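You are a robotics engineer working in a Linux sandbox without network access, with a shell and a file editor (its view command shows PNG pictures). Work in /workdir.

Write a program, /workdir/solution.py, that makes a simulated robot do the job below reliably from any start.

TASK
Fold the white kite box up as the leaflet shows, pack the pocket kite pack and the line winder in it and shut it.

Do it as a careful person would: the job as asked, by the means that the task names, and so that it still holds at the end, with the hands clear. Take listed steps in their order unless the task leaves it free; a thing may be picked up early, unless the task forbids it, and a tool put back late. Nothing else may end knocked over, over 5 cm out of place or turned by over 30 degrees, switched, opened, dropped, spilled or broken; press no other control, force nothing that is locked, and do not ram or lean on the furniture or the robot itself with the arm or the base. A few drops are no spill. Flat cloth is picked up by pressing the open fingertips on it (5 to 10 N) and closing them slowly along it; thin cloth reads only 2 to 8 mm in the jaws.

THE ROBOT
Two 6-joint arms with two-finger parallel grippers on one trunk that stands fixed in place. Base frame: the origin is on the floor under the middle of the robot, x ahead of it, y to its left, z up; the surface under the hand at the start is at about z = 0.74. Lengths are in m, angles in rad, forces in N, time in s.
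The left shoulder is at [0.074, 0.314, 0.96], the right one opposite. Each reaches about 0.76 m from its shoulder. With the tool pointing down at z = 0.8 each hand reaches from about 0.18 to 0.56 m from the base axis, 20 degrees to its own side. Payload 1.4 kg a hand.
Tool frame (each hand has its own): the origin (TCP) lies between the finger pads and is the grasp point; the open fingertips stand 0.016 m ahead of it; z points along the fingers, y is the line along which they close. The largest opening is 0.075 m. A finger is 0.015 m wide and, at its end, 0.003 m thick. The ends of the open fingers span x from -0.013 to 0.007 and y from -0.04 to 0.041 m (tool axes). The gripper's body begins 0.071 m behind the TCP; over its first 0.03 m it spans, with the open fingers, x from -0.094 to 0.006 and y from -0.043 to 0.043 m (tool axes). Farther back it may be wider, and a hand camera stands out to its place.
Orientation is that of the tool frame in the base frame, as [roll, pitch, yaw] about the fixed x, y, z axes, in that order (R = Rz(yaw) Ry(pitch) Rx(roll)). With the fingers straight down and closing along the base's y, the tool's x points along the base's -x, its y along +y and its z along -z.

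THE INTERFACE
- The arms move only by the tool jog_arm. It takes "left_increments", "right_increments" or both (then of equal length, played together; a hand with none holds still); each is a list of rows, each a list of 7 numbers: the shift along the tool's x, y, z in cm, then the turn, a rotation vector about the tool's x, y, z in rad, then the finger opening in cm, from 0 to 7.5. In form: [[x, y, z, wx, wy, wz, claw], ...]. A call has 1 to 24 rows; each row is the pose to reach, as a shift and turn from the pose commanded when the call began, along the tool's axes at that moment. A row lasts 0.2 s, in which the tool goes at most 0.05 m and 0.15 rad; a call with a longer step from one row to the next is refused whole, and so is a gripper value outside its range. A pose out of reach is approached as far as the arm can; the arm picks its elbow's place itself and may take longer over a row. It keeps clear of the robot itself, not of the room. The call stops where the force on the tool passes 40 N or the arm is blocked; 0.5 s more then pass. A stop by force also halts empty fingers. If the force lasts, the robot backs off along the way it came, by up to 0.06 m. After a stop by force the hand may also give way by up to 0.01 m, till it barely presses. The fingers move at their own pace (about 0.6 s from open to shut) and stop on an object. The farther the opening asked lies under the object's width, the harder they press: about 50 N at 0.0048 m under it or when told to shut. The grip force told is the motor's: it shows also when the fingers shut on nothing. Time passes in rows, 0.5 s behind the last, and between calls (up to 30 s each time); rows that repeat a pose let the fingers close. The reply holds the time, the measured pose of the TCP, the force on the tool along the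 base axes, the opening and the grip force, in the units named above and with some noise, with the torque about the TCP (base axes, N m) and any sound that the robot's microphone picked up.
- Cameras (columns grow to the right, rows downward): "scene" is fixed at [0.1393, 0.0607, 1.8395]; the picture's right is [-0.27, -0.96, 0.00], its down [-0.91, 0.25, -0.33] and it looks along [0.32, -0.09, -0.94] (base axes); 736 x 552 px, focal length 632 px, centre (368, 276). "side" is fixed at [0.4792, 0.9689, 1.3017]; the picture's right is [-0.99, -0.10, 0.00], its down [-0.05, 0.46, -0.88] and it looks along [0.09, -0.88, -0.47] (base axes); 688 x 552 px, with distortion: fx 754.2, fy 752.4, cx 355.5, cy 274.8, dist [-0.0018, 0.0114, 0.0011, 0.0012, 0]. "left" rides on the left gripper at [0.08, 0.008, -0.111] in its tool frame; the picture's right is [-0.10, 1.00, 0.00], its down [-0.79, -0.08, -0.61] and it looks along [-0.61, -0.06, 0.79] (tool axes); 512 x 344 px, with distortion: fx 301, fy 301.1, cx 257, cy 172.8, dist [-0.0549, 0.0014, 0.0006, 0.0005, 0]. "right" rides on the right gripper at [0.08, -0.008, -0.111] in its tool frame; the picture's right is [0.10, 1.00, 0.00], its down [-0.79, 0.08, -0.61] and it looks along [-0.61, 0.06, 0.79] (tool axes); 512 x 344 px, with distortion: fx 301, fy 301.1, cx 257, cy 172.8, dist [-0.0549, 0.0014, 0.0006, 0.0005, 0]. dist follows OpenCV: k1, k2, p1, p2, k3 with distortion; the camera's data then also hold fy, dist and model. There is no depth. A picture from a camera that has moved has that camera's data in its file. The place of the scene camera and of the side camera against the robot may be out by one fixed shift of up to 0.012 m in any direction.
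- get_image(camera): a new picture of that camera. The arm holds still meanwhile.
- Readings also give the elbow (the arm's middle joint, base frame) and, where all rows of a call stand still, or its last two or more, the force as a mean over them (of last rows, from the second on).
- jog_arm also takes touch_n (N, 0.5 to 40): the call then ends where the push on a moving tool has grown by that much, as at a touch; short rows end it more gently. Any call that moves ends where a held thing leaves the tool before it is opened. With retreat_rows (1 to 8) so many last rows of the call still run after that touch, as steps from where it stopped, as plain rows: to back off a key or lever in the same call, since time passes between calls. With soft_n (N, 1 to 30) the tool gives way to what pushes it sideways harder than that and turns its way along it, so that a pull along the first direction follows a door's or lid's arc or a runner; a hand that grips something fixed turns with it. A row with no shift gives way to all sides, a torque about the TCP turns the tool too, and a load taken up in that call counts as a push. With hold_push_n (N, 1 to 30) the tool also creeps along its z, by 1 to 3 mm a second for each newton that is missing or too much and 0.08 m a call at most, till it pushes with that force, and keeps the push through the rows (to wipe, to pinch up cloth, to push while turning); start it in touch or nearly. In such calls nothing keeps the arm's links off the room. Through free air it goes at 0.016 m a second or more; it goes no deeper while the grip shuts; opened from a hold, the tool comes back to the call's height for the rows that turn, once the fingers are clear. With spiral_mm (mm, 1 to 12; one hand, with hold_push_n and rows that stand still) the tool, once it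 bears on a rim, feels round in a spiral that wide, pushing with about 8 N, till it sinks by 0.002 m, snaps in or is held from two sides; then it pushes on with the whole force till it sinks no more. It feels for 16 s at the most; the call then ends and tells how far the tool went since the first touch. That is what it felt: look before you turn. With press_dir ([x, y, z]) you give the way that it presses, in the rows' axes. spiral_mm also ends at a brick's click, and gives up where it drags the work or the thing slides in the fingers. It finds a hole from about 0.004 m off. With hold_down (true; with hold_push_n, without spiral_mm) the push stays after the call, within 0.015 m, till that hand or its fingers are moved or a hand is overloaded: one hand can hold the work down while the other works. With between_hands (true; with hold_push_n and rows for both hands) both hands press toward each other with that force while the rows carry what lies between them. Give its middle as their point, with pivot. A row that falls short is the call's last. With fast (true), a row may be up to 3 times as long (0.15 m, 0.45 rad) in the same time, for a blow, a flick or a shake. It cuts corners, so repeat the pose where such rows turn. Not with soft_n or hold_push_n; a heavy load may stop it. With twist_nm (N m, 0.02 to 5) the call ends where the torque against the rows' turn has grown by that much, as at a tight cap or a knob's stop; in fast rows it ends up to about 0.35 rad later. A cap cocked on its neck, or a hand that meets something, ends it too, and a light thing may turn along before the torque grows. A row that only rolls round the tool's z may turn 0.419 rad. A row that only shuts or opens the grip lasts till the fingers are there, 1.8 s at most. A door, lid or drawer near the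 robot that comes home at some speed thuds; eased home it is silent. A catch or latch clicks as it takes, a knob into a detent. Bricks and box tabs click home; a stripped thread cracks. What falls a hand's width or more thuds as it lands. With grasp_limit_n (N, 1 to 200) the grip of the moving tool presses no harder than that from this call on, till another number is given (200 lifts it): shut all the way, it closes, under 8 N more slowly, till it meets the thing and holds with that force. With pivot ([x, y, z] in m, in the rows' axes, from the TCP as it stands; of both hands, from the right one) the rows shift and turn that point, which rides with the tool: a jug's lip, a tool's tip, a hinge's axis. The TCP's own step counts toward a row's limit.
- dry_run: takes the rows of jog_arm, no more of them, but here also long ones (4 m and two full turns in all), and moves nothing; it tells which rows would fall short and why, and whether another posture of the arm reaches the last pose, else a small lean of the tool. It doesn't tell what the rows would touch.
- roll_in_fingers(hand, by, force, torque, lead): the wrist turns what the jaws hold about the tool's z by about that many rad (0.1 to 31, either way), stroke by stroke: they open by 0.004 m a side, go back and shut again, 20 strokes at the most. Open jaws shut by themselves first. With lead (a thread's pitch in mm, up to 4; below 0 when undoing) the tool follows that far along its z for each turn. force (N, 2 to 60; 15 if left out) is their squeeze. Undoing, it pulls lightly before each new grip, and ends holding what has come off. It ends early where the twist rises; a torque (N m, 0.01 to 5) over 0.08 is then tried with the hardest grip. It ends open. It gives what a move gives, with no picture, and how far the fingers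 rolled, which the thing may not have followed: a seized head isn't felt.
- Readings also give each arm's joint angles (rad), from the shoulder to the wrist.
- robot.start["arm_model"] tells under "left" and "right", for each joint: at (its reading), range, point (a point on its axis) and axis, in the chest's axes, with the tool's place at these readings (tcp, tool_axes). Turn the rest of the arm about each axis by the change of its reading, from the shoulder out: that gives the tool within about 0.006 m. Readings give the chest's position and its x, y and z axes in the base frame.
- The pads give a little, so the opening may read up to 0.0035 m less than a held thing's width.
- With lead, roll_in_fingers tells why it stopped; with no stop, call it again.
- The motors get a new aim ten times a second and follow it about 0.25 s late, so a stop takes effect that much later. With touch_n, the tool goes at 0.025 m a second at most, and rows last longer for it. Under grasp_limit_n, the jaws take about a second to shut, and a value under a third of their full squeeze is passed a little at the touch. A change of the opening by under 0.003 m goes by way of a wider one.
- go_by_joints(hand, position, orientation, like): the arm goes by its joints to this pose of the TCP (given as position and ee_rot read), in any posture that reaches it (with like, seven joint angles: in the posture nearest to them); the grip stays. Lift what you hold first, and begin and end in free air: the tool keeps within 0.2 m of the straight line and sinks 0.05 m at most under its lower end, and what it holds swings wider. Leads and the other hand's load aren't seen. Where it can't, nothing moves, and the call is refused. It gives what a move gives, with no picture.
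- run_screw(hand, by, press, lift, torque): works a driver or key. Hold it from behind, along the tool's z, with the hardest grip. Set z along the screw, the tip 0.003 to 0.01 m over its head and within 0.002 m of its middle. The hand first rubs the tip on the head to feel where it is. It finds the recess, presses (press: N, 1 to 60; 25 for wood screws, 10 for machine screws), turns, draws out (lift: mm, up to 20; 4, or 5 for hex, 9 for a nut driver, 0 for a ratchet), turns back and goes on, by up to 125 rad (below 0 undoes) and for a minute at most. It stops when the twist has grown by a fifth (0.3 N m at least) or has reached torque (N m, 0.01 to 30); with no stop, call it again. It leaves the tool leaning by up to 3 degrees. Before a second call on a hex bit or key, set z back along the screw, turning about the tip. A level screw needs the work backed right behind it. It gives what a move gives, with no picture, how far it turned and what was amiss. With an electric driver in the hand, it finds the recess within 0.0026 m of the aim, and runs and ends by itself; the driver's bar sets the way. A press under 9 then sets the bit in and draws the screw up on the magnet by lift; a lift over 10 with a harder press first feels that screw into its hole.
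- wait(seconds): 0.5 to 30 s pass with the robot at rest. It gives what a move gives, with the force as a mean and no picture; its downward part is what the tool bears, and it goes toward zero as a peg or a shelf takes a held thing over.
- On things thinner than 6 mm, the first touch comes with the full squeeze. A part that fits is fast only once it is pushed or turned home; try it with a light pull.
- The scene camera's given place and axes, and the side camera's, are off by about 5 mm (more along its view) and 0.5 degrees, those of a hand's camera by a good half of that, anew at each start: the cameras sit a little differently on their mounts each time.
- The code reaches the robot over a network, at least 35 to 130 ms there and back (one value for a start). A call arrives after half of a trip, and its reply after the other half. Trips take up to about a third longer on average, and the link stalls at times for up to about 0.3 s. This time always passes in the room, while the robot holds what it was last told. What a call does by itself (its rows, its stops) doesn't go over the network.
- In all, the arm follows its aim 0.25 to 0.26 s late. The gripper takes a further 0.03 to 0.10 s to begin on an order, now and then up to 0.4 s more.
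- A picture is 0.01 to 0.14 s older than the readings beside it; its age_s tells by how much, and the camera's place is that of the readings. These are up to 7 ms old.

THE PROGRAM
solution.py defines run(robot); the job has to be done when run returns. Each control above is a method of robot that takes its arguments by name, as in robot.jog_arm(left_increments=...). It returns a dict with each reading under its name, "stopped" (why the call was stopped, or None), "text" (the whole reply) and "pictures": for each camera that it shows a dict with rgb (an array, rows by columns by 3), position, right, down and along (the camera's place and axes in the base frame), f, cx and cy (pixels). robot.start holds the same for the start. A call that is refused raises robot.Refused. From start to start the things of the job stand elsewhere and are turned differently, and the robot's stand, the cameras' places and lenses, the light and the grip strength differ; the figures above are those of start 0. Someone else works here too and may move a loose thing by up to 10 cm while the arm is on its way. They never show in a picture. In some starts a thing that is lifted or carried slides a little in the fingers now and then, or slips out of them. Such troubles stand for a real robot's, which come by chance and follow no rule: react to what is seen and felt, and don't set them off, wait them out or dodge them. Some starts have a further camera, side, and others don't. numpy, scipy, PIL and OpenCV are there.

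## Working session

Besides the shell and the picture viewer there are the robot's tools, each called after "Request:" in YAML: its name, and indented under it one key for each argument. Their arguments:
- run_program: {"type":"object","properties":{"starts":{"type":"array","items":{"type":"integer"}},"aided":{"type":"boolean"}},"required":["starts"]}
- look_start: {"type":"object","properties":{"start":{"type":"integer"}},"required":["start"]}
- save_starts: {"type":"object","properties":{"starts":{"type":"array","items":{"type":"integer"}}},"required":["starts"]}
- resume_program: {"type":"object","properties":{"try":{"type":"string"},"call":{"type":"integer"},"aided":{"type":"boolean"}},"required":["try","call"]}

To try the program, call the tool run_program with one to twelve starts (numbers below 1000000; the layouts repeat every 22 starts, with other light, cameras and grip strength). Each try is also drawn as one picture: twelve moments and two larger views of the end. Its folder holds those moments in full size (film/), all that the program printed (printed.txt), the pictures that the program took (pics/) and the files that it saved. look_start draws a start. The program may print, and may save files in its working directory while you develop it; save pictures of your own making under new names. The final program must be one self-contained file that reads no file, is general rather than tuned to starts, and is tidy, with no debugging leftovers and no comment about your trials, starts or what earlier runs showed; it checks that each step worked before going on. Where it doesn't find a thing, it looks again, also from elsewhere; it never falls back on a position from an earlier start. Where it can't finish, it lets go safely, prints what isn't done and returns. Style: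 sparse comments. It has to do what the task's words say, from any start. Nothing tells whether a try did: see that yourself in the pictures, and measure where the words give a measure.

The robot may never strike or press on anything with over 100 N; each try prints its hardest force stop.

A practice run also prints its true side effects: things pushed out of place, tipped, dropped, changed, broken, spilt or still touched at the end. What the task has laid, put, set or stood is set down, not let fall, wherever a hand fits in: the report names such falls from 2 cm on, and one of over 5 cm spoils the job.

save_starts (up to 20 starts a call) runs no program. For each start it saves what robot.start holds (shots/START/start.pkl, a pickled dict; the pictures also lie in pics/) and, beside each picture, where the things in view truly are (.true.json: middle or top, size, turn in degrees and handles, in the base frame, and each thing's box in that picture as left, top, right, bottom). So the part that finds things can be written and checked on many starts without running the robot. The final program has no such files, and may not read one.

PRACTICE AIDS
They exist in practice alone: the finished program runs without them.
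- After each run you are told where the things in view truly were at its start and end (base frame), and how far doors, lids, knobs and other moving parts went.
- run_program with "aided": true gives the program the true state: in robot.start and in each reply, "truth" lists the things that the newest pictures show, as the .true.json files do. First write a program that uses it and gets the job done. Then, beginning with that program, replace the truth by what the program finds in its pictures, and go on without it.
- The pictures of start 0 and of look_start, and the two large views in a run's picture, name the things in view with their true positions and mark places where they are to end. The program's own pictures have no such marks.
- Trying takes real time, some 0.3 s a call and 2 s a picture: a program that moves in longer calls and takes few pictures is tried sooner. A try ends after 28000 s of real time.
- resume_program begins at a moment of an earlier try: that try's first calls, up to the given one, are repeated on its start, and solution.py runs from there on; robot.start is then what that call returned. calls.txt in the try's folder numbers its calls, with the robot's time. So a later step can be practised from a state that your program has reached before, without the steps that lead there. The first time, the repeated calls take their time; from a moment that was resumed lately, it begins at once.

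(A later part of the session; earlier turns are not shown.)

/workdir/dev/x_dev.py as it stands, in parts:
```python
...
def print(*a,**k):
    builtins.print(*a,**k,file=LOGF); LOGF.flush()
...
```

```bash
cd /workdir; cp solution.py old/final_084.py; ls runs/084_start200/ runs/084_start200/film
```

```text
runs/084_start200/:
calls.txt
film
film.png
pics
printed.txt
solution.py

runs/084_start200/film:
00_0s.png
01_67s.png
02_120s.png
03_245s.png
04_392s.png
05_505s.png
06_594s.png
07_783s.png
08_889s.png
09_999s.png
10_1098s.png
11_1165s.png
```

View /workdir/runs/084_start200/film.png

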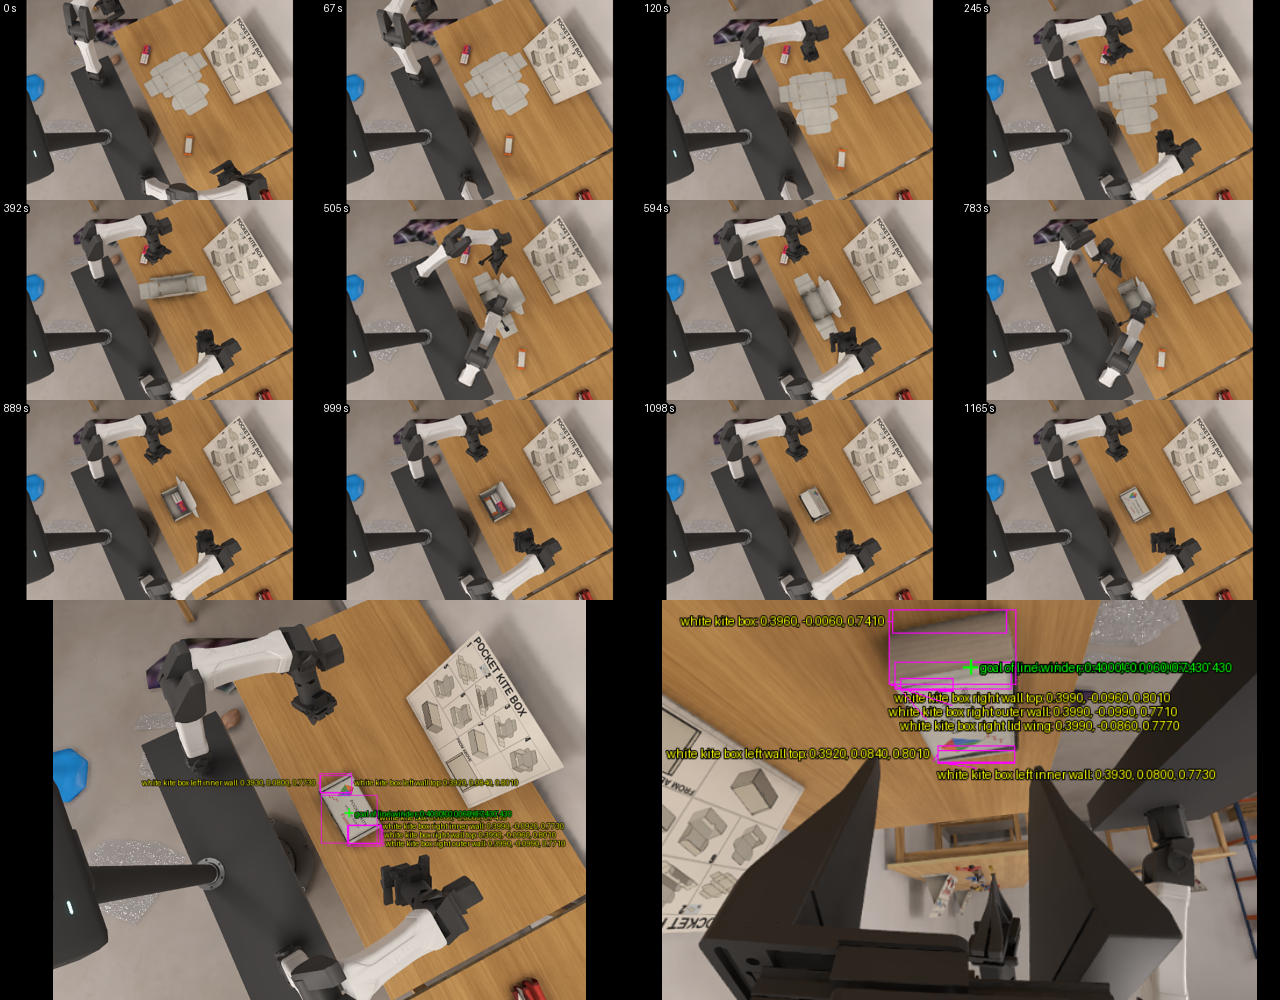

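```bash
cd /workdir; python3 - <<'EOF'
import glob,cv2,numpy as np
rows=[]
for s in range(200,212):
    d=f'runs/084_start{s}/pics/'
    ims=[]
    for cam in ('left','right'):
        f=sorted(glob.glob(d+f'*_{cam}.png'))[-1]
        im=cv2.imread(f)[0:200,106:406]
        cv2.putText(im,f'{s} {cam}',(4,190),0,0.5,(0,255,255),1)
        ims.append(im)
    rows.append(np.hstack(ims))
cv2.imwrite('v/a.png',np.vstack([np.hstack(rows[i:i+2]) for i in range(0,12,2)]))
EOF
ls v | head -40; grep -n -i "stop" runs/084_start200/calls.txt | head; grep -c -i "left the tool" runs/084_start2*/calls.txt; grep -i -c "thud" runs/084_start2*/calls.txt; head -5 runs/084_start200/calls.txt
```

```text
a.png
b.png
m0.png
m1.png
m2.png
m3.png
mosaic.png
runs/084_start200/calls.txt:0
runs/084_start201/calls.txt:0
runs/084_start202/calls.txt:0
runs/084_start203/calls.txt:0
runs/084_start204/calls.txt:0
runs/084_start205/calls.txt:0
runs/084_start206/calls.txt:0
runs/084_start207/calls.txt:0
runs/084_start208/calls.txt:0
runs/084_start209/calls.txt:0
runs/084_start210/calls.txt:0
runs/084_start211/calls.txt:0
runs/084_start200/calls.txt:0
runs/084_start201/calls.txt:0
runs/084_start202/calls.txt:0
runs/084_start203/calls.txt:0
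runs/084_start204/calls.txt:0
runs/084_start205/calls.txt:0
runs/084_start206/calls.txt:0
runs/084_start207/calls.txt:0
runs/084_start208/calls.txt:0
runs/084_start209/calls.txt:0
runs/084_start210/calls.txt:0
runs/084_start211/calls.txt:0
1 0.9 s go_by_joints
2 2.4 s jog_arm
3 3.1 s go_by_joints
4 4.9 s jog_arm
5 4.9 s get_image
```

View /workdir/v/a.png

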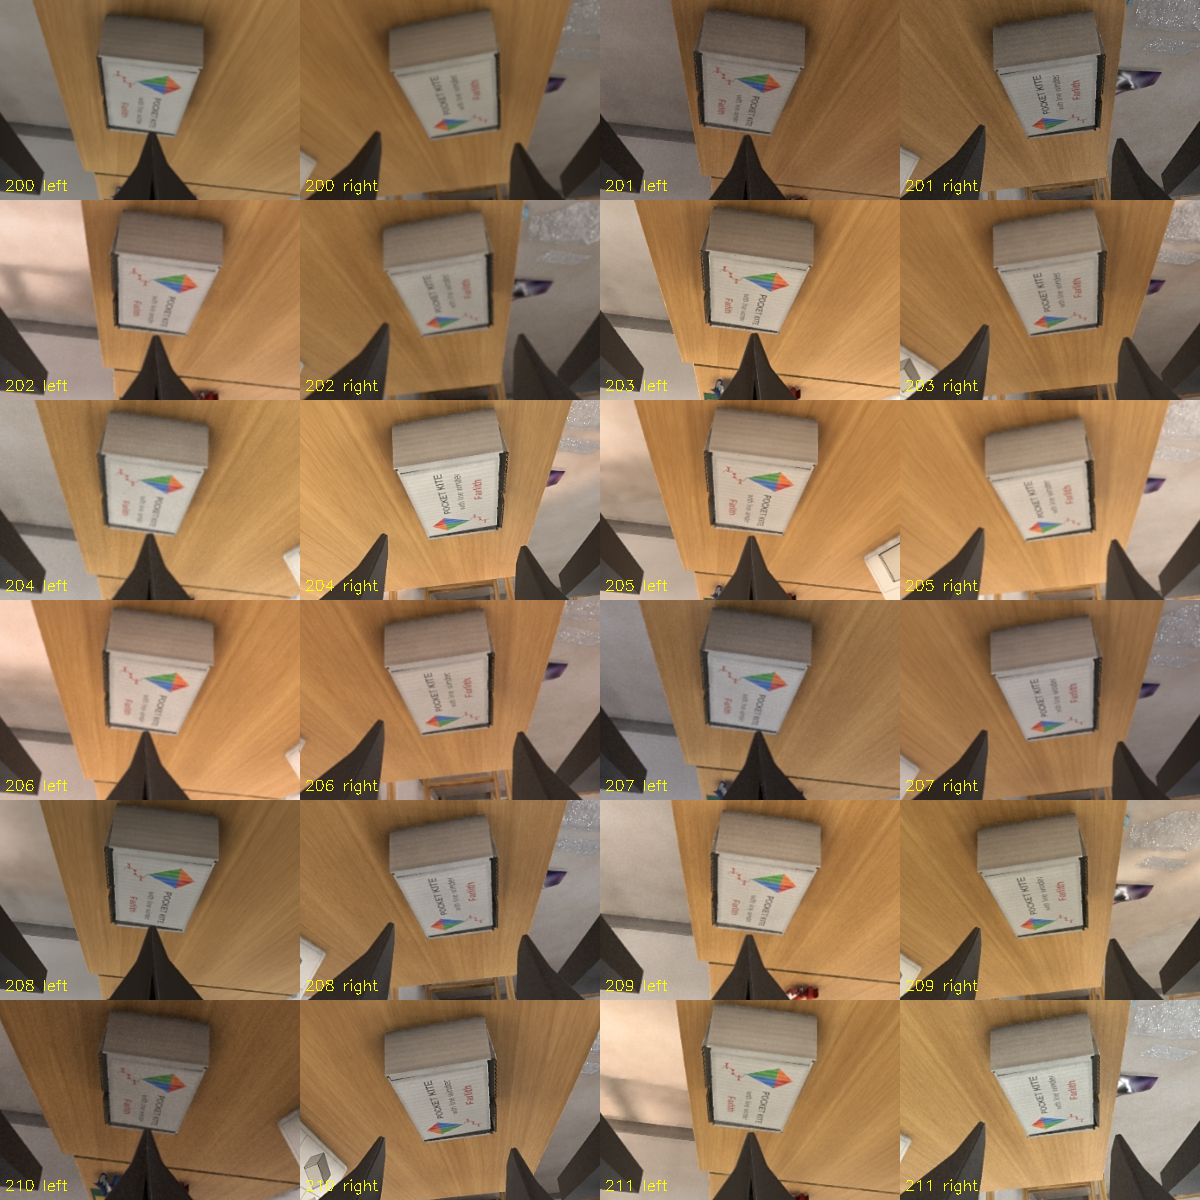

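```bash
cd /workdir; python3 - <<'EOF'
import glob,cv2,numpy as np
im=cv2.imread('runs/084_start200/film/11_1165s.png'); print(im.shape)
f=sorted(glob.glob('runs/084_start204/pics/*_scene.png'))[0]
im=cv2.imread(f); print(im.shape)
cv2.imwrite('v/b.png',im)
fs=sorted(glob.glob('runs/084_start20[0-9]/pics/*_left.png')+glob.glob('runs/084_start20[0-9]/pics/*_right.png'))
print(len(fs))
EOF
ls runs | head -12; ls old
```

```text
(400, 640, 3)
(552, 736, 3)
775
003_start11
004_start11
005_start11
006_start11
007_start11
008_start11
009_start11
010_start11
010_start17
011_start11
012_start11
013_start11
dev_060
dev_068
dev_069
dev_070
dev_072
dev_073
dev_074
dev_076
dev_080
dev_083
dev_084
final_084.py
x_dev_old.py
```

View /workdir/v/b.png

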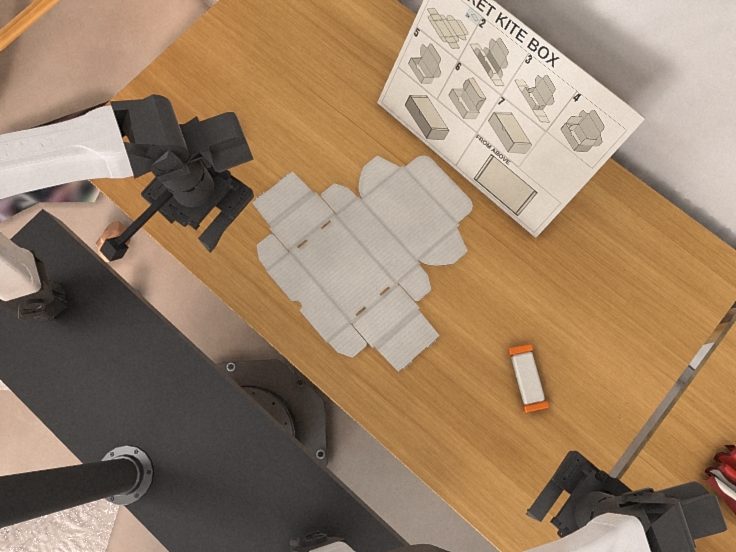

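Request:
run_program:
  starts: [212,213,214,215,216,217,218,219,220,221,232,233]

```text
start 212: the program ran to its end; ended at 1216 s after 564 calls; force stops 0; side effects: none; picture: runs/085_start212/film.png
truly, at the start (base frame, m): white kite box middle [0.373, -0.082, 0.741], turned -105.0 degrees; pocket kite pack middle [0.343, 0.305, 0.749], turned -106.0 degrees; white kite box inside top [0.377, -0.083, 0.743], turned -105.0 degrees; line winder middle [0.399, -0.467, 0.748], turned 33.0 degrees; white kite box left front ear middle [0.321, 0.051, 0.741], turned to -0.0 degrees (shut 90.0, open 0.0); white kite box left outer wall middle [0.404, 0.037, 0.741], turned to -0.0 degrees (shut 90.0, open 0.0); white kite box left wall top middle [0.413, 0.069, 0.741], turned to 0.0 degrees (shut 90.0, open 0.0); white kite box right outer wall middle [0.342, -0.201, 0.741], turned to -0.0 degrees (shut 90.0, open 0.0); white kite box right wall top middle [0.333, -0.233, 0.741], turned to 0.0 degrees (shut 90.0, open 0.0); white kite box left inner wall middle [0.421, 0.1, 0.741], turned to 0.0 degrees (shut 90.0, open 0.0); white kite box right inner wall middle [0.325, -0.264, 0.741], turned to 0.0 degrees (shut 90.0, open 0.0); white kite box right front ear middle [0.262, -0.171, 0.741], turned to -0.0 degrees (shut 90.0, open 0.0); white kite box right back ear middle [0.425, -0.215, 0.741], turned to 0.0 degrees (shut 90.0, open 0.0); white kite box front wall middle [0.29, -0.06, 0.741], turned to 0.0 degrees (shut 90.0, open 0.0); white kite box left back ear middle [0.484, 0.007, 0.741], turned to 0.0 degrees (shut 90.0, open 0.0); white kite box back wall middle [0.456, -0.104, 0.741], turned to -0.0 degrees (shut 90.0, open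 0.0)
truly, at the end (base frame, m): white kite box middle [0.407, 0.008, 0.741], turned -88.0 degrees; pocket kite pack middle [0.438, 0.01, 0.752], turned 92.0 degrees; white kite box inside top [0.411, 0.009, 0.743], turned -88.0 degrees; line winder middle [0.382, 0.01, 0.751], turned 92.0 degrees; white kite box left wall top middle [0.403, 0.099, 0.801], turned to 80.1 degrees (shut 90.0, open 0.0); white kite box right wall top middle [0.41, -0.082, 0.801], turned to 81.9 degrees (shut 90.0, open 0.0); white kite box left outer wall middle [0.403, 0.102, 0.771], turned to 89.6 degrees (shut 90.0, open 0.0); white kite box left front ear middle [0.368, 0.097, 0.772], turned to 89.5 degrees (shut 90.0, open 0.0); white kite box left inner wall middle [0.403, 0.095, 0.773], turned to 99.1 degrees (shut 90.0, open 0.0); white kite box left lid wing middle [0.404, 0.089, 0.777], turned to 92.6 degrees (shut 90.0, open 0.0); white kite box right front ear middle [0.375, -0.083, 0.772], turned to 89.5 degrees (shut 90.0, open 0.0); white kite box right outer wall middle [0.41, -0.085, 0.771], turned to 89.6 degrees (shut 90.0, open 0.0); white kite box left back ear middle [0.434, 0.1, 0.769], turned to 89.5 degrees (shut 90.0, open 0.0); white kite box right inner wall middle [0.41, -0.078, 0.772], turned to 97.3 degrees (shut 90.0, open 0.0); white kite box right lid wing middle [0.41, -0.073, 0.777], turned to 92.3 degrees (shut 90.0, open 0.0); white kite box right back ear middle [0.441, -0.081, 0.769], turned to 89.5 degrees (shut 90.0, open 0.0)
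truly, parts that move: white kite box left front ear turns from 90 (shut) to 0 (open) degrees: -0 at the start, -30.4 to 149 on the way, 89.5 at the end; white kite box left outer wall turns from 90 (shut) to 0 (open) degrees: -0 at the start, -0.2 to 90.5 on the way, 89.6 at the end; white kite box left wall top turns from 90 (shut) to 0 (open) degrees: 0 at the start, 0 to 99 on the way, 80.1 at the end; white kite box right outer wall turns from 90 (shut) to 0 (open) degrees: -0 at the start, -0.2 to 90.4 on the way, 89.6 at the end; white kite box right wall top turns from 90 (shut) to 0 (open) degrees: 0 at the start, -1.7 to 98.7 on the way, 81.9 at the end; white kite box left inner wall turns from 90 (shut) to 0 (open) degrees: 0 at the start, -0.5 to 110.2 on the way, 99.1 at the end; white kite box right inner wall turns from 90 (shut) to 0 (open) degrees: 0 at the start, -0.2 to 108.9 on the way, 97.3 at the end; white kite box right front ear turns from 90 (shut) to 0 (open) degrees: -0 at the start, -30.4 to 150.1 on the way, 89.5 at the end
The box is folded, packed and shut.

start 213: the program ran to its end; ended at 1163 s after 552 calls; force stops 0; side effects: none; picture: runs/085_start213/film.png
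truly, at the start (base frame, m): white kite box middle [0.482, 0.181, 0.741], turned 140.0 degrees; pocket kite pack middle [0.366, 0.438, 0.749], turned 138.0 degrees; white kite box inside top [0.48, 0.178, 0.743], turned 140.0 degrees; line winder middle [0.357, -0.232, 0.748], turned 23.0 degrees; white kite box tuck flap middle [0.322, -0.012, 0.741], turned to -0.0 degrees (shut 90.0, open 0.0); white kite box lid middle [0.373, 0.05, 0.741], turned to -0.0 degrees (shut 90.0, open 0.0); white kite box right inner wall middle [0.338, 0.302, 0.741], turned to 0.0 degrees (shut 90.0, open 0.0); white kite box right lid wing middle [0.293, 0.116, 0.741], turned to 0.0 degrees (shut 90.0, open 0.0); white kite box right wall top middle [0.363, 0.281, 0.741], turned to 0.0 degrees (shut 90.0, open 0.0); white kite box left lid wing middle [0.453, -0.017, 0.741], turned to 0.0 degrees (shut 90.0, open 0.0); white kite box right outer wall middle [0.388, 0.26, 0.741], turned to -0.0 degrees (shut 90.0, open 0.0); white kite box right back ear middle [0.34, 0.19, 0.741], turned to 0.0 degrees (shut 90.0, open 0.0); white kite box back wall middle [0.427, 0.115, 0.741], turned to -0.0 degrees (shut 90.0, open 0.0); white kite box right front ear middle [0.448, 0.32, 0.741], turned to -0.0 degrees (shut 90.0, open 0.0); white kite box left back ear middle [0.517, 0.043, 0.741], turned to 0.0 degrees (shut 90.0, open 0.0); white kite box front wall middle [0.537, 0.247, 0.741], turned to 0.0 degrees (shut 90.0, open 0.0)
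truly, at the end (base frame, m): white kite box middle [0.396, 0.001, 0.741], turned -90.0 degrees; pocket kite pack middle [0.428, 0.004, 0.752], turned 90.0 degrees; white kite box inside top [0.4, 0.001, 0.743], turned -90.0 degrees; line winder middle [0.372, 0.006, 0.751], turned 90.0 degrees; white kite box right wall top middle [0.396, -0.089, 0.801], turned to 80.8 degrees (shut 90.0, open 0.0); white kite box left wall top middle [0.397, 0.091, 0.801], turned to 81.1 degrees (shut 90.0, open 0.0); white kite box right outer wall middle [0.396, -0.093, 0.771], turned to 89.6 degrees (shut 90.0, open 0.0); white kite box right front ear middle [0.361, -0.089, 0.772], turned to 89.5 degrees (shut 90.0, open 0.0); white kite box right lid wing middle [0.396, -0.08, 0.777], turned to 92.1 degrees (shut 90.0, open 0.0); white kite box right inner wall middle [0.396, -0.086, 0.773], turned to 98.4 degrees (shut 90.0, open 0.0); white kite box left outer wall middle [0.397, 0.094, 0.771], turned to 89.6 degrees (shut 90.0, open 0.0); white kite box right back ear middle [0.426, -0.089, 0.769], turned to 89.5 degrees (shut 90.0, open 0.0); white kite box left front ear middle [0.362, 0.091, 0.772], turned to 89.5 degrees (shut 90.0, open 0.0); white kite box left inner wall middle [0.397, 0.087, 0.773], turned to 98.1 degrees (shut 90.0, open 0.0); white kite box left lid wing middle [0.397, 0.082, 0.777], turned to 92.8 degrees (shut 90.0, open 0.0); white kite box left back ear middle [0.428, 0.091, 0.769], turned to 89.5 degrees (shut 90.0, open 0.0)
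truly, parts that move: white kite box tuck flap turns from 90 (shut) to 0 (open) degrees: -0 at the start, -5.6 to 121.8 on the way, 88.4 at the end; white kite box lid turns from 90 (shut) to 0 (open) degrees: -0 at the start, -43.8 to 91.1 on the way, 91 at the end; white kite box right inner wall turns from 90 (shut) to 0 (open) degrees: 0 at the start, -0.1 to 110.1 on the way, 98.4 at the end; white kite box right lid wing turns from 90 (shut) to 0 (open) degrees: 0 at the start, 0 to 160.7 on the way, 92.1 at the end; white kite box right wall top turns from 90 (shut) to 0 (open) degrees: 0 at the start, -1.4 to 98 on the way, 80.8 at the end; white kite box left lid wing turns from 90 (shut) to 0 (open) degrees: 0 at the start, -1.4 to 161.9 on the way, 92.8 at the end; white kite box right outer wall turns from 90 (shut) to 0 (open) degrees: -0 at the start, -0.2 to 90.3 on the way, 89.6 at the end; white kite box right back ear turns from 90 (shut) to 0 (open) degrees: 0 at the start, -6.1 to 151.4 on the way, 89.5 at the end
The box is folded, packed and shut.

start 214: the program ran to its end; ended at 1199 s after 601 calls; force stops 1, the hardest at 40 N; side effects: none; picture: runs/085_start214/film.png
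truly, at the start (base frame, m): white kite box middle [0.547, 0.225, 0.741], turned 39.0 degrees; pocket kite pack middle [0.468, 0.566, 0.749], turned -91.0 degrees; white kite box inside top [0.545, 0.228, 0.743], turned 39.0 degrees; line winder middle [0.476, -0.037, 0.748], turned 26.0 degrees; white kite box left lid wing middle [0.359, 0.294, 0.741], turned to 0.0 degrees (shut 90.0, open 0.0); white kite box left back ear middle [0.404, 0.219, 0.741], turned to 0.0 degrees (shut 90.0, open 0.0); white kite box lid middle [0.44, 0.358, 0.741], turned to -0.0 degrees (shut 90.0, open 0.0); white kite box tuck flap middle [0.39, 0.421, 0.741], turned to -0.0 degrees (shut 90.0, open 0.0); white kite box left wall top middle [0.425, 0.128, 0.741], turned to 0.0 degrees (shut 90.0, open 0.0); white kite box left inner wall middle [0.4, 0.107, 0.741], turned to 0.0 degrees (shut 90.0, open 0.0); white kite box back wall middle [0.493, 0.292, 0.741], turned to -0.0 degrees (shut 90.0, open 0.0); white kite box left outer wall middle [0.451, 0.148, 0.741], turned to -0.0 degrees (shut 90.0, open 0.0); white kite box right lid wing middle [0.521, 0.424, 0.741], turned to 0.0 degrees (shut 90.0, open 0.0); white kite box left front ear middle [0.51, 0.087, 0.741], turned to -0.0 degrees (shut 90.0, open 0.0); white kite box right back ear middle [0.584, 0.363, 0.741], turned to 0.0 degrees (shut 90.0, open 0.0); white kite box front wall middle [0.601, 0.158, 0.741], turned to 0.0 degrees (shut 90.0, open 0.0)
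truly, at the end (base frame, m): white kite box middle [0.398, -0.001, 0.741], turned -91.0 degrees; pocket kite pack middle [0.428, 0.0, 0.752], turned 90.0 degrees; white kite box inside top [0.402, -0.001, 0.743], turned -91.0 degrees; line winder middle [0.372, 0.001, 0.751], turned 90.0 degrees; white kite box right wall top middle [0.397, -0.091, 0.801], turned to 81.0 degrees (shut 90.0, open 0.0); white kite box left wall top middle [0.399, 0.089, 0.801], turned to 80.8 degrees (shut 90.0, open 0.0); white kite box right outer wall middle [0.397, -0.094, 0.771], turned to 89.6 degrees (shut 90.0, open 0.0); white kite box right front ear middle [0.362, -0.091, 0.772], turned to 89.5 degrees (shut 90.0, open 0.0); white kite box right lid wing middle [0.397, -0.083, 0.777], turned to 90.5 degrees (shut 90.0, open 0.0); white kite box right inner wall middle [0.397, -0.087, 0.773], turned to 98.2 degrees (shut 90.0, open 0.0); white kite box left outer wall middle [0.399, 0.093, 0.771], turned to 89.6 degrees (shut 90.0, open 0.0); white kite box left front ear middle [0.364, 0.09, 0.772], turned to 89.5 degrees (shut 90.0, open 0.0); white kite box right back ear middle [0.428, -0.091, 0.769], turned to 89.5 degrees (shut 90.0, open 0.0); white kite box left inner wall middle [0.399, 0.086, 0.773], turned to 98.4 degrees (shut 90.0, open 0.0); white kite box left lid wing middle [0.399, 0.08, 0.777], turned to 92.0 degrees (shut 90.0, open 0.0); white kite box left back ear middle [0.43, 0.089, 0.769], turned to 89.5 degrees (shut 90.0, open 0.0)
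truly, parts that move: white kite box left lid wing turns from 90 (shut) to 0 (open) degrees: 0 at the start, -0.7 to 160.5 on the way, 92 at the end; white kite box left back ear turns from 90 (shut) to 0 (open) degrees: 0 at the start, -6.1 to 149.7 on the way, 89.5 at the end; white kite box lid turns from 90 (shut) to 0 (open) degrees: -0 at the start, -36.7 to 91.1 on the way, 91.1 at the end; white kite box tuck flap turns from 90 (shut) to 0 (open) degrees: -0 at the start, -5.3 to 118.8 on the way, 88.4 at the end; white kite box left wall top turns from 90 (shut) to 0 (open) degrees: 0 at the start, -1.5 to 98.4 on the way, 80.8 at the end; white kite box left inner wall turns from 90 (shut) to 0 (open) degrees: 0 at the start, -0.4 to 109.9 on the way, 98.4 at the end; white kite box back wall turns from 90 (shut) to 0 (open) degrees: -0 at the start, -0 to 138.7 on the way, 91.3 at the end; white kite box left outer wall turns from 90 (shut) to 0 (open) degrees: -0 at the start, -0.2 to 90.4 on the way, 89.6 at the end
The box is folded, packed and shut.

start 215: the program ran to its end; ended at 1274 s after 600 calls; force stops 0; side effects: none; picture: runs/085_start215/film.png
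truly, at the start (base frame, m): white kite box middle [0.438, 0.038, 0.741], turned -101.0 degrees; pocket kite pack middle [0.354, 0.299, 0.749], turned -7.0 degrees; white kite box inside top [0.442, 0.037, 0.743], turned -101.0 degrees; line winder middle [0.361, -0.249, 0.748], turned 6.0 degrees; white kite box left front ear middle [0.377, 0.166, 0.741], turned to -0.0 degrees (shut 90.0, open 0.0); white kite box front wall middle [0.354, 0.054, 0.741], turned to 0.0 degrees (shut 90.0, open 0.0); white kite box right front ear middle [0.333, -0.059, 0.741], turned to -0.0 degrees (shut 90.0, open 0.0); white kite box left outer wall middle [0.461, 0.158, 0.741], turned to -0.0 degrees (shut 90.0, open 0.0); white kite box left wall top middle [0.467, 0.191, 0.741], turned to 0.0 degrees (shut 90.0, open 0.0); white kite box right wall top middle [0.408, -0.115, 0.741], turned to 0.0 degrees (shut 90.0, open 0.0); white kite box right outer wall middle [0.415, -0.083, 0.741], turned to -0.0 degrees (shut 90.0, open 0.0); white kite box left inner wall middle [0.474, 0.222, 0.741], turned to 0.0 degrees (shut 90.0, open 0.0); white kite box right inner wall middle [0.402, -0.147, 0.741], turned to 0.0 degrees (shut 90.0, open 0.0); white kite box left back ear middle [0.543, 0.134, 0.741], turned to 0.0 degrees (shut 90.0, open 0.0); white kite box back wall middle [0.523, 0.021, 0.741], turned to -0.0 degrees (shut 90.0, open 0.0); white kite box right back ear middle [0.499, -0.091, 0.741], turned to 0.0 degrees (shut 90.0, open 0.0)
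truly, at the end (base frame, m): white kite box middle [0.408, -0.006, 0.741], turned -88.0 degrees; pocket kite pack middle [0.439, -0.002, 0.752], turned -88.0 degrees; white kite box inside top [0.412, -0.006, 0.743], turned -88.0 degrees; line winder middle [0.384, -0.004, 0.751], turned 91.0 degrees; white kite box right wall top middle [0.41, -0.096, 0.801], turned to 81.0 degrees (shut 90.0, open 0.0); white kite box left wall top middle [0.405, 0.084, 0.801], turned to 80.1 degrees (shut 90.0, open 0.0); white kite box right front ear middle [0.375, -0.097, 0.772], turned to 89.5 degrees (shut 90.0, open 0.0); white kite box right outer wall middle [0.41, -0.099, 0.771], turned to 89.6 degrees (shut 90.0, open 0.0); white kite box right lid wing middle [0.41, -0.088, 0.777], turned to 89.0 degrees (shut 90.0, open 0.0); white kite box right inner wall middle [0.41, -0.092, 0.773], turned to 98.2 degrees (shut 90.0, open 0.0); white kite box left outer wall middle [0.405, 0.088, 0.771], turned to 89.6 degrees (shut 90.0, open 0.0); white kite box right back ear middle [0.441, -0.095, 0.769], turned to 89.5 degrees (shut 90.0, open 0.0); white kite box left front ear middle [0.37, 0.083, 0.772], turned to 89.5 degrees (shut 90.0, open 0.0); white kite box left inner wall middle [0.405, 0.08, 0.773], turned to 99.1 degrees (shut 90.0, open 0.0); white kite box left lid wing middle [0.405, 0.075, 0.777], turned to 92.5 degrees (shut 90.0, open 0.0); white kite box left back ear middle [0.436, 0.085, 0.769], turned to 89.5 degrees (shut 90.0, open 0.0)
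truly, parts that move: white kite box left front ear turns from 90 (shut) to 0 (open) degrees: -0 at the start, -28.8 to 150.9 on the way, 89.5 at the end; white kite box front wall turns from 90 (shut) to 0 (open) degrees: 0 at the start, 0 to 149 on the way, 83.5 at the end; white kite box right front ear turns from 90 (shut) to 0 (open) degrees: -0 at the start, -28.8 to 151.3 on the way, 89.5 at the end; white kite box left outer wall turns from 90 (shut) to 0 (open) degrees: -0 at the start, -0.2 to 90.4 on the way, 89.6 at the end; white kite box left wall top turns from 90 (shut) to 0 (open) degrees: 0 at the start, -1.5 to 98.1 on the way, 80.1 at the end; white kite box right wall top turns from 90 (shut) to 0 (open) degrees: 0 at the start, -1.3 to 98.1 on the way, 81 at the end; white kite box right outer wall turns from 90 (shut) to 0 (open) degrees: -0 at the start, -0.2 to 90.4 on the way, 89.6 at the end; white kite box left inner wall turns from 90 (shut) to 0 (open) degrees: 0 at the start, -0.3 to 110.9 on the way, 99.1 at the end
The box is folded, packed and shut.

start 216: the program ran to its end; ended at 1184 s after 570 calls; force stops 0; side effects: none; picture: runs/085_start216/film.png
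truly, at the start (base frame, m): white kite box middle [0.372, 0.039, 0.741], turned -79.0 degrees; pocket kite pack middle [0.34, 0.377, 0.749], turned -138.0 degrees; white kite box inside top [0.376, 0.04, 0.743], turned -79.0 degrees; line winder middle [0.372, -0.349, 0.748], turned 50.0 degrees; white kite box left outer wall middle [0.349, 0.16, 0.741], turned to -0.0 degrees (shut 90.0, open 0.0); white kite box left wall top middle [0.343, 0.192, 0.741], turned to 0.0 degrees (shut 90.0, open 0.0); white kite box left inner wall middle [0.337, 0.224, 0.741], turned to 0.0 degrees (shut 90.0, open 0.0); white kite box left back ear middle [0.434, 0.168, 0.741], turned to 0.0 degrees (shut 90.0, open 0.0); white kite box left front ear middle [0.267, 0.136, 0.741], turned to -0.0 degrees (shut 90.0, open 0.0); white kite box back wall middle [0.456, 0.055, 0.741], turned to -0.0 degrees (shut 90.0, open 0.0); white kite box front wall middle [0.288, 0.023, 0.741], turned to 0.0 degrees (shut 90.0, open 0.0); white kite box left lid wing middle [0.521, 0.173, 0.741], turned to 0.0 degrees (shut 90.0, open 0.0); white kite box right front ear middle [0.31, -0.089, 0.741], turned to -0.0 degrees (shut 90.0, open 0.0); white kite box lid middle [0.539, 0.071, 0.741], turned to -0.0 degrees (shut 90.0, open 0.0); white kite box right outer wall middle [0.394, -0.082, 0.741], turned to -0.0 degrees (shut 90.0, open 0.0); white kite box right wall top middle [0.401, -0.114, 0.741], turned to 0.0 degrees (shut 90.0, open 0.0)
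truly, at the end (base frame, m): white kite box middle [0.408, -0.005, 0.741], turned -89.0 degrees; pocket kite pack middle [0.44, -0.002, 0.752], turned 91.0 degrees; white kite box inside top [0.412, -0.005, 0.743], turned -89.0 degrees; line winder middle [0.384, -0.003, 0.751], turned 90.0 degrees; white kite box right wall top middle [0.41, -0.095, 0.801], turned to 81.3 degrees (shut 90.0, open 0.0); white kite box left wall top middle [0.406, 0.085, 0.801], turned to 80.8 degrees (shut 90.0, open 0.0); white kite box right outer wall middle [0.41, -0.099, 0.771], turned to 89.6 degrees (shut 90.0, open 0.0); white kite box right front ear middle [0.375, -0.096, 0.772], turned to 89.5 degrees (shut 90.0, open 0.0); white kite box right lid wing middle [0.41, -0.087, 0.777], turned to 89.0 degrees (shut 90.0, open 0.0); white kite box right inner wall middle [0.41, -0.091, 0.773], turned to 97.9 degrees (shut 90.0, open 0.0); white kite box left outer wall middle [0.406, 0.088, 0.771], turned to 89.6 degrees (shut 90.0, open 0.0); white kite box left front ear middle [0.371, 0.084, 0.772], turned to 89.5 degrees (shut 90.0, open 0.0); white kite box right back ear middle [0.441, -0.094, 0.769], turned to 89.5 degrees (shut 90.0, open 0.0); white kite box left inner wall middle [0.406, 0.081, 0.773], turned to 98.4 degrees (shut 90.0, open 0.0); white kite box left lid wing middle [0.407, 0.076, 0.777], turned to 91.6 degrees (shut 90.0, open 0.0); white kite box left back ear middle [0.437, 0.086, 0.769], turned to 89.5 degrees (shut 90.0, open 0.0)
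truly, parts that move: white kite box left outer wall turns from 90 (shut) to 0 (open) degrees: -0 at the start, -0.3 to 90.4 on the way, 89.6 at the end; white kite box left wall top turns from 90 (shut) to 0 (open) degrees: 0 at the start, -2.1 to 97.6 on the way, 80.8 at the end; white kite box left inner wall turns from 90 (shut) to 0 (open) degrees: 0 at the start, -0.1 to 110.3 on the way, 98.4 at the end; white kite box left back ear turns from 90 (shut) to 0 (open) degrees: 0 at the start, -5.4 to 149.7 on the way, 89.5 at the end; white kite box left front ear turns from 90 (shut) to 0 (open) degrees: -0 at the start, -29.9 to 149.1 on the way, 89.5 at the end; white kite box back wall turns from 90 (shut) to 0 (open) degrees: -0 at the start, -0.1 to 138.3 on the way, 91.3 at the end; white kite box front wall turns from 90 (shut) to 0 (open) degrees: 0 at the start, 0 to 149.1 on the way, 83.5 at the end; white kite box left lid wing turns from 90 (shut) to 0 (open) degrees: 0 at the start, -0.7 to 160.1 on the way, 91.6 at the end
The box is folded, packed and shut.

start 217: the program ran to its end; ended at 1231 s after 594 calls; force stops 1, the hardest at 40 N; side effects: none; picture: runs/085_start217/film.png
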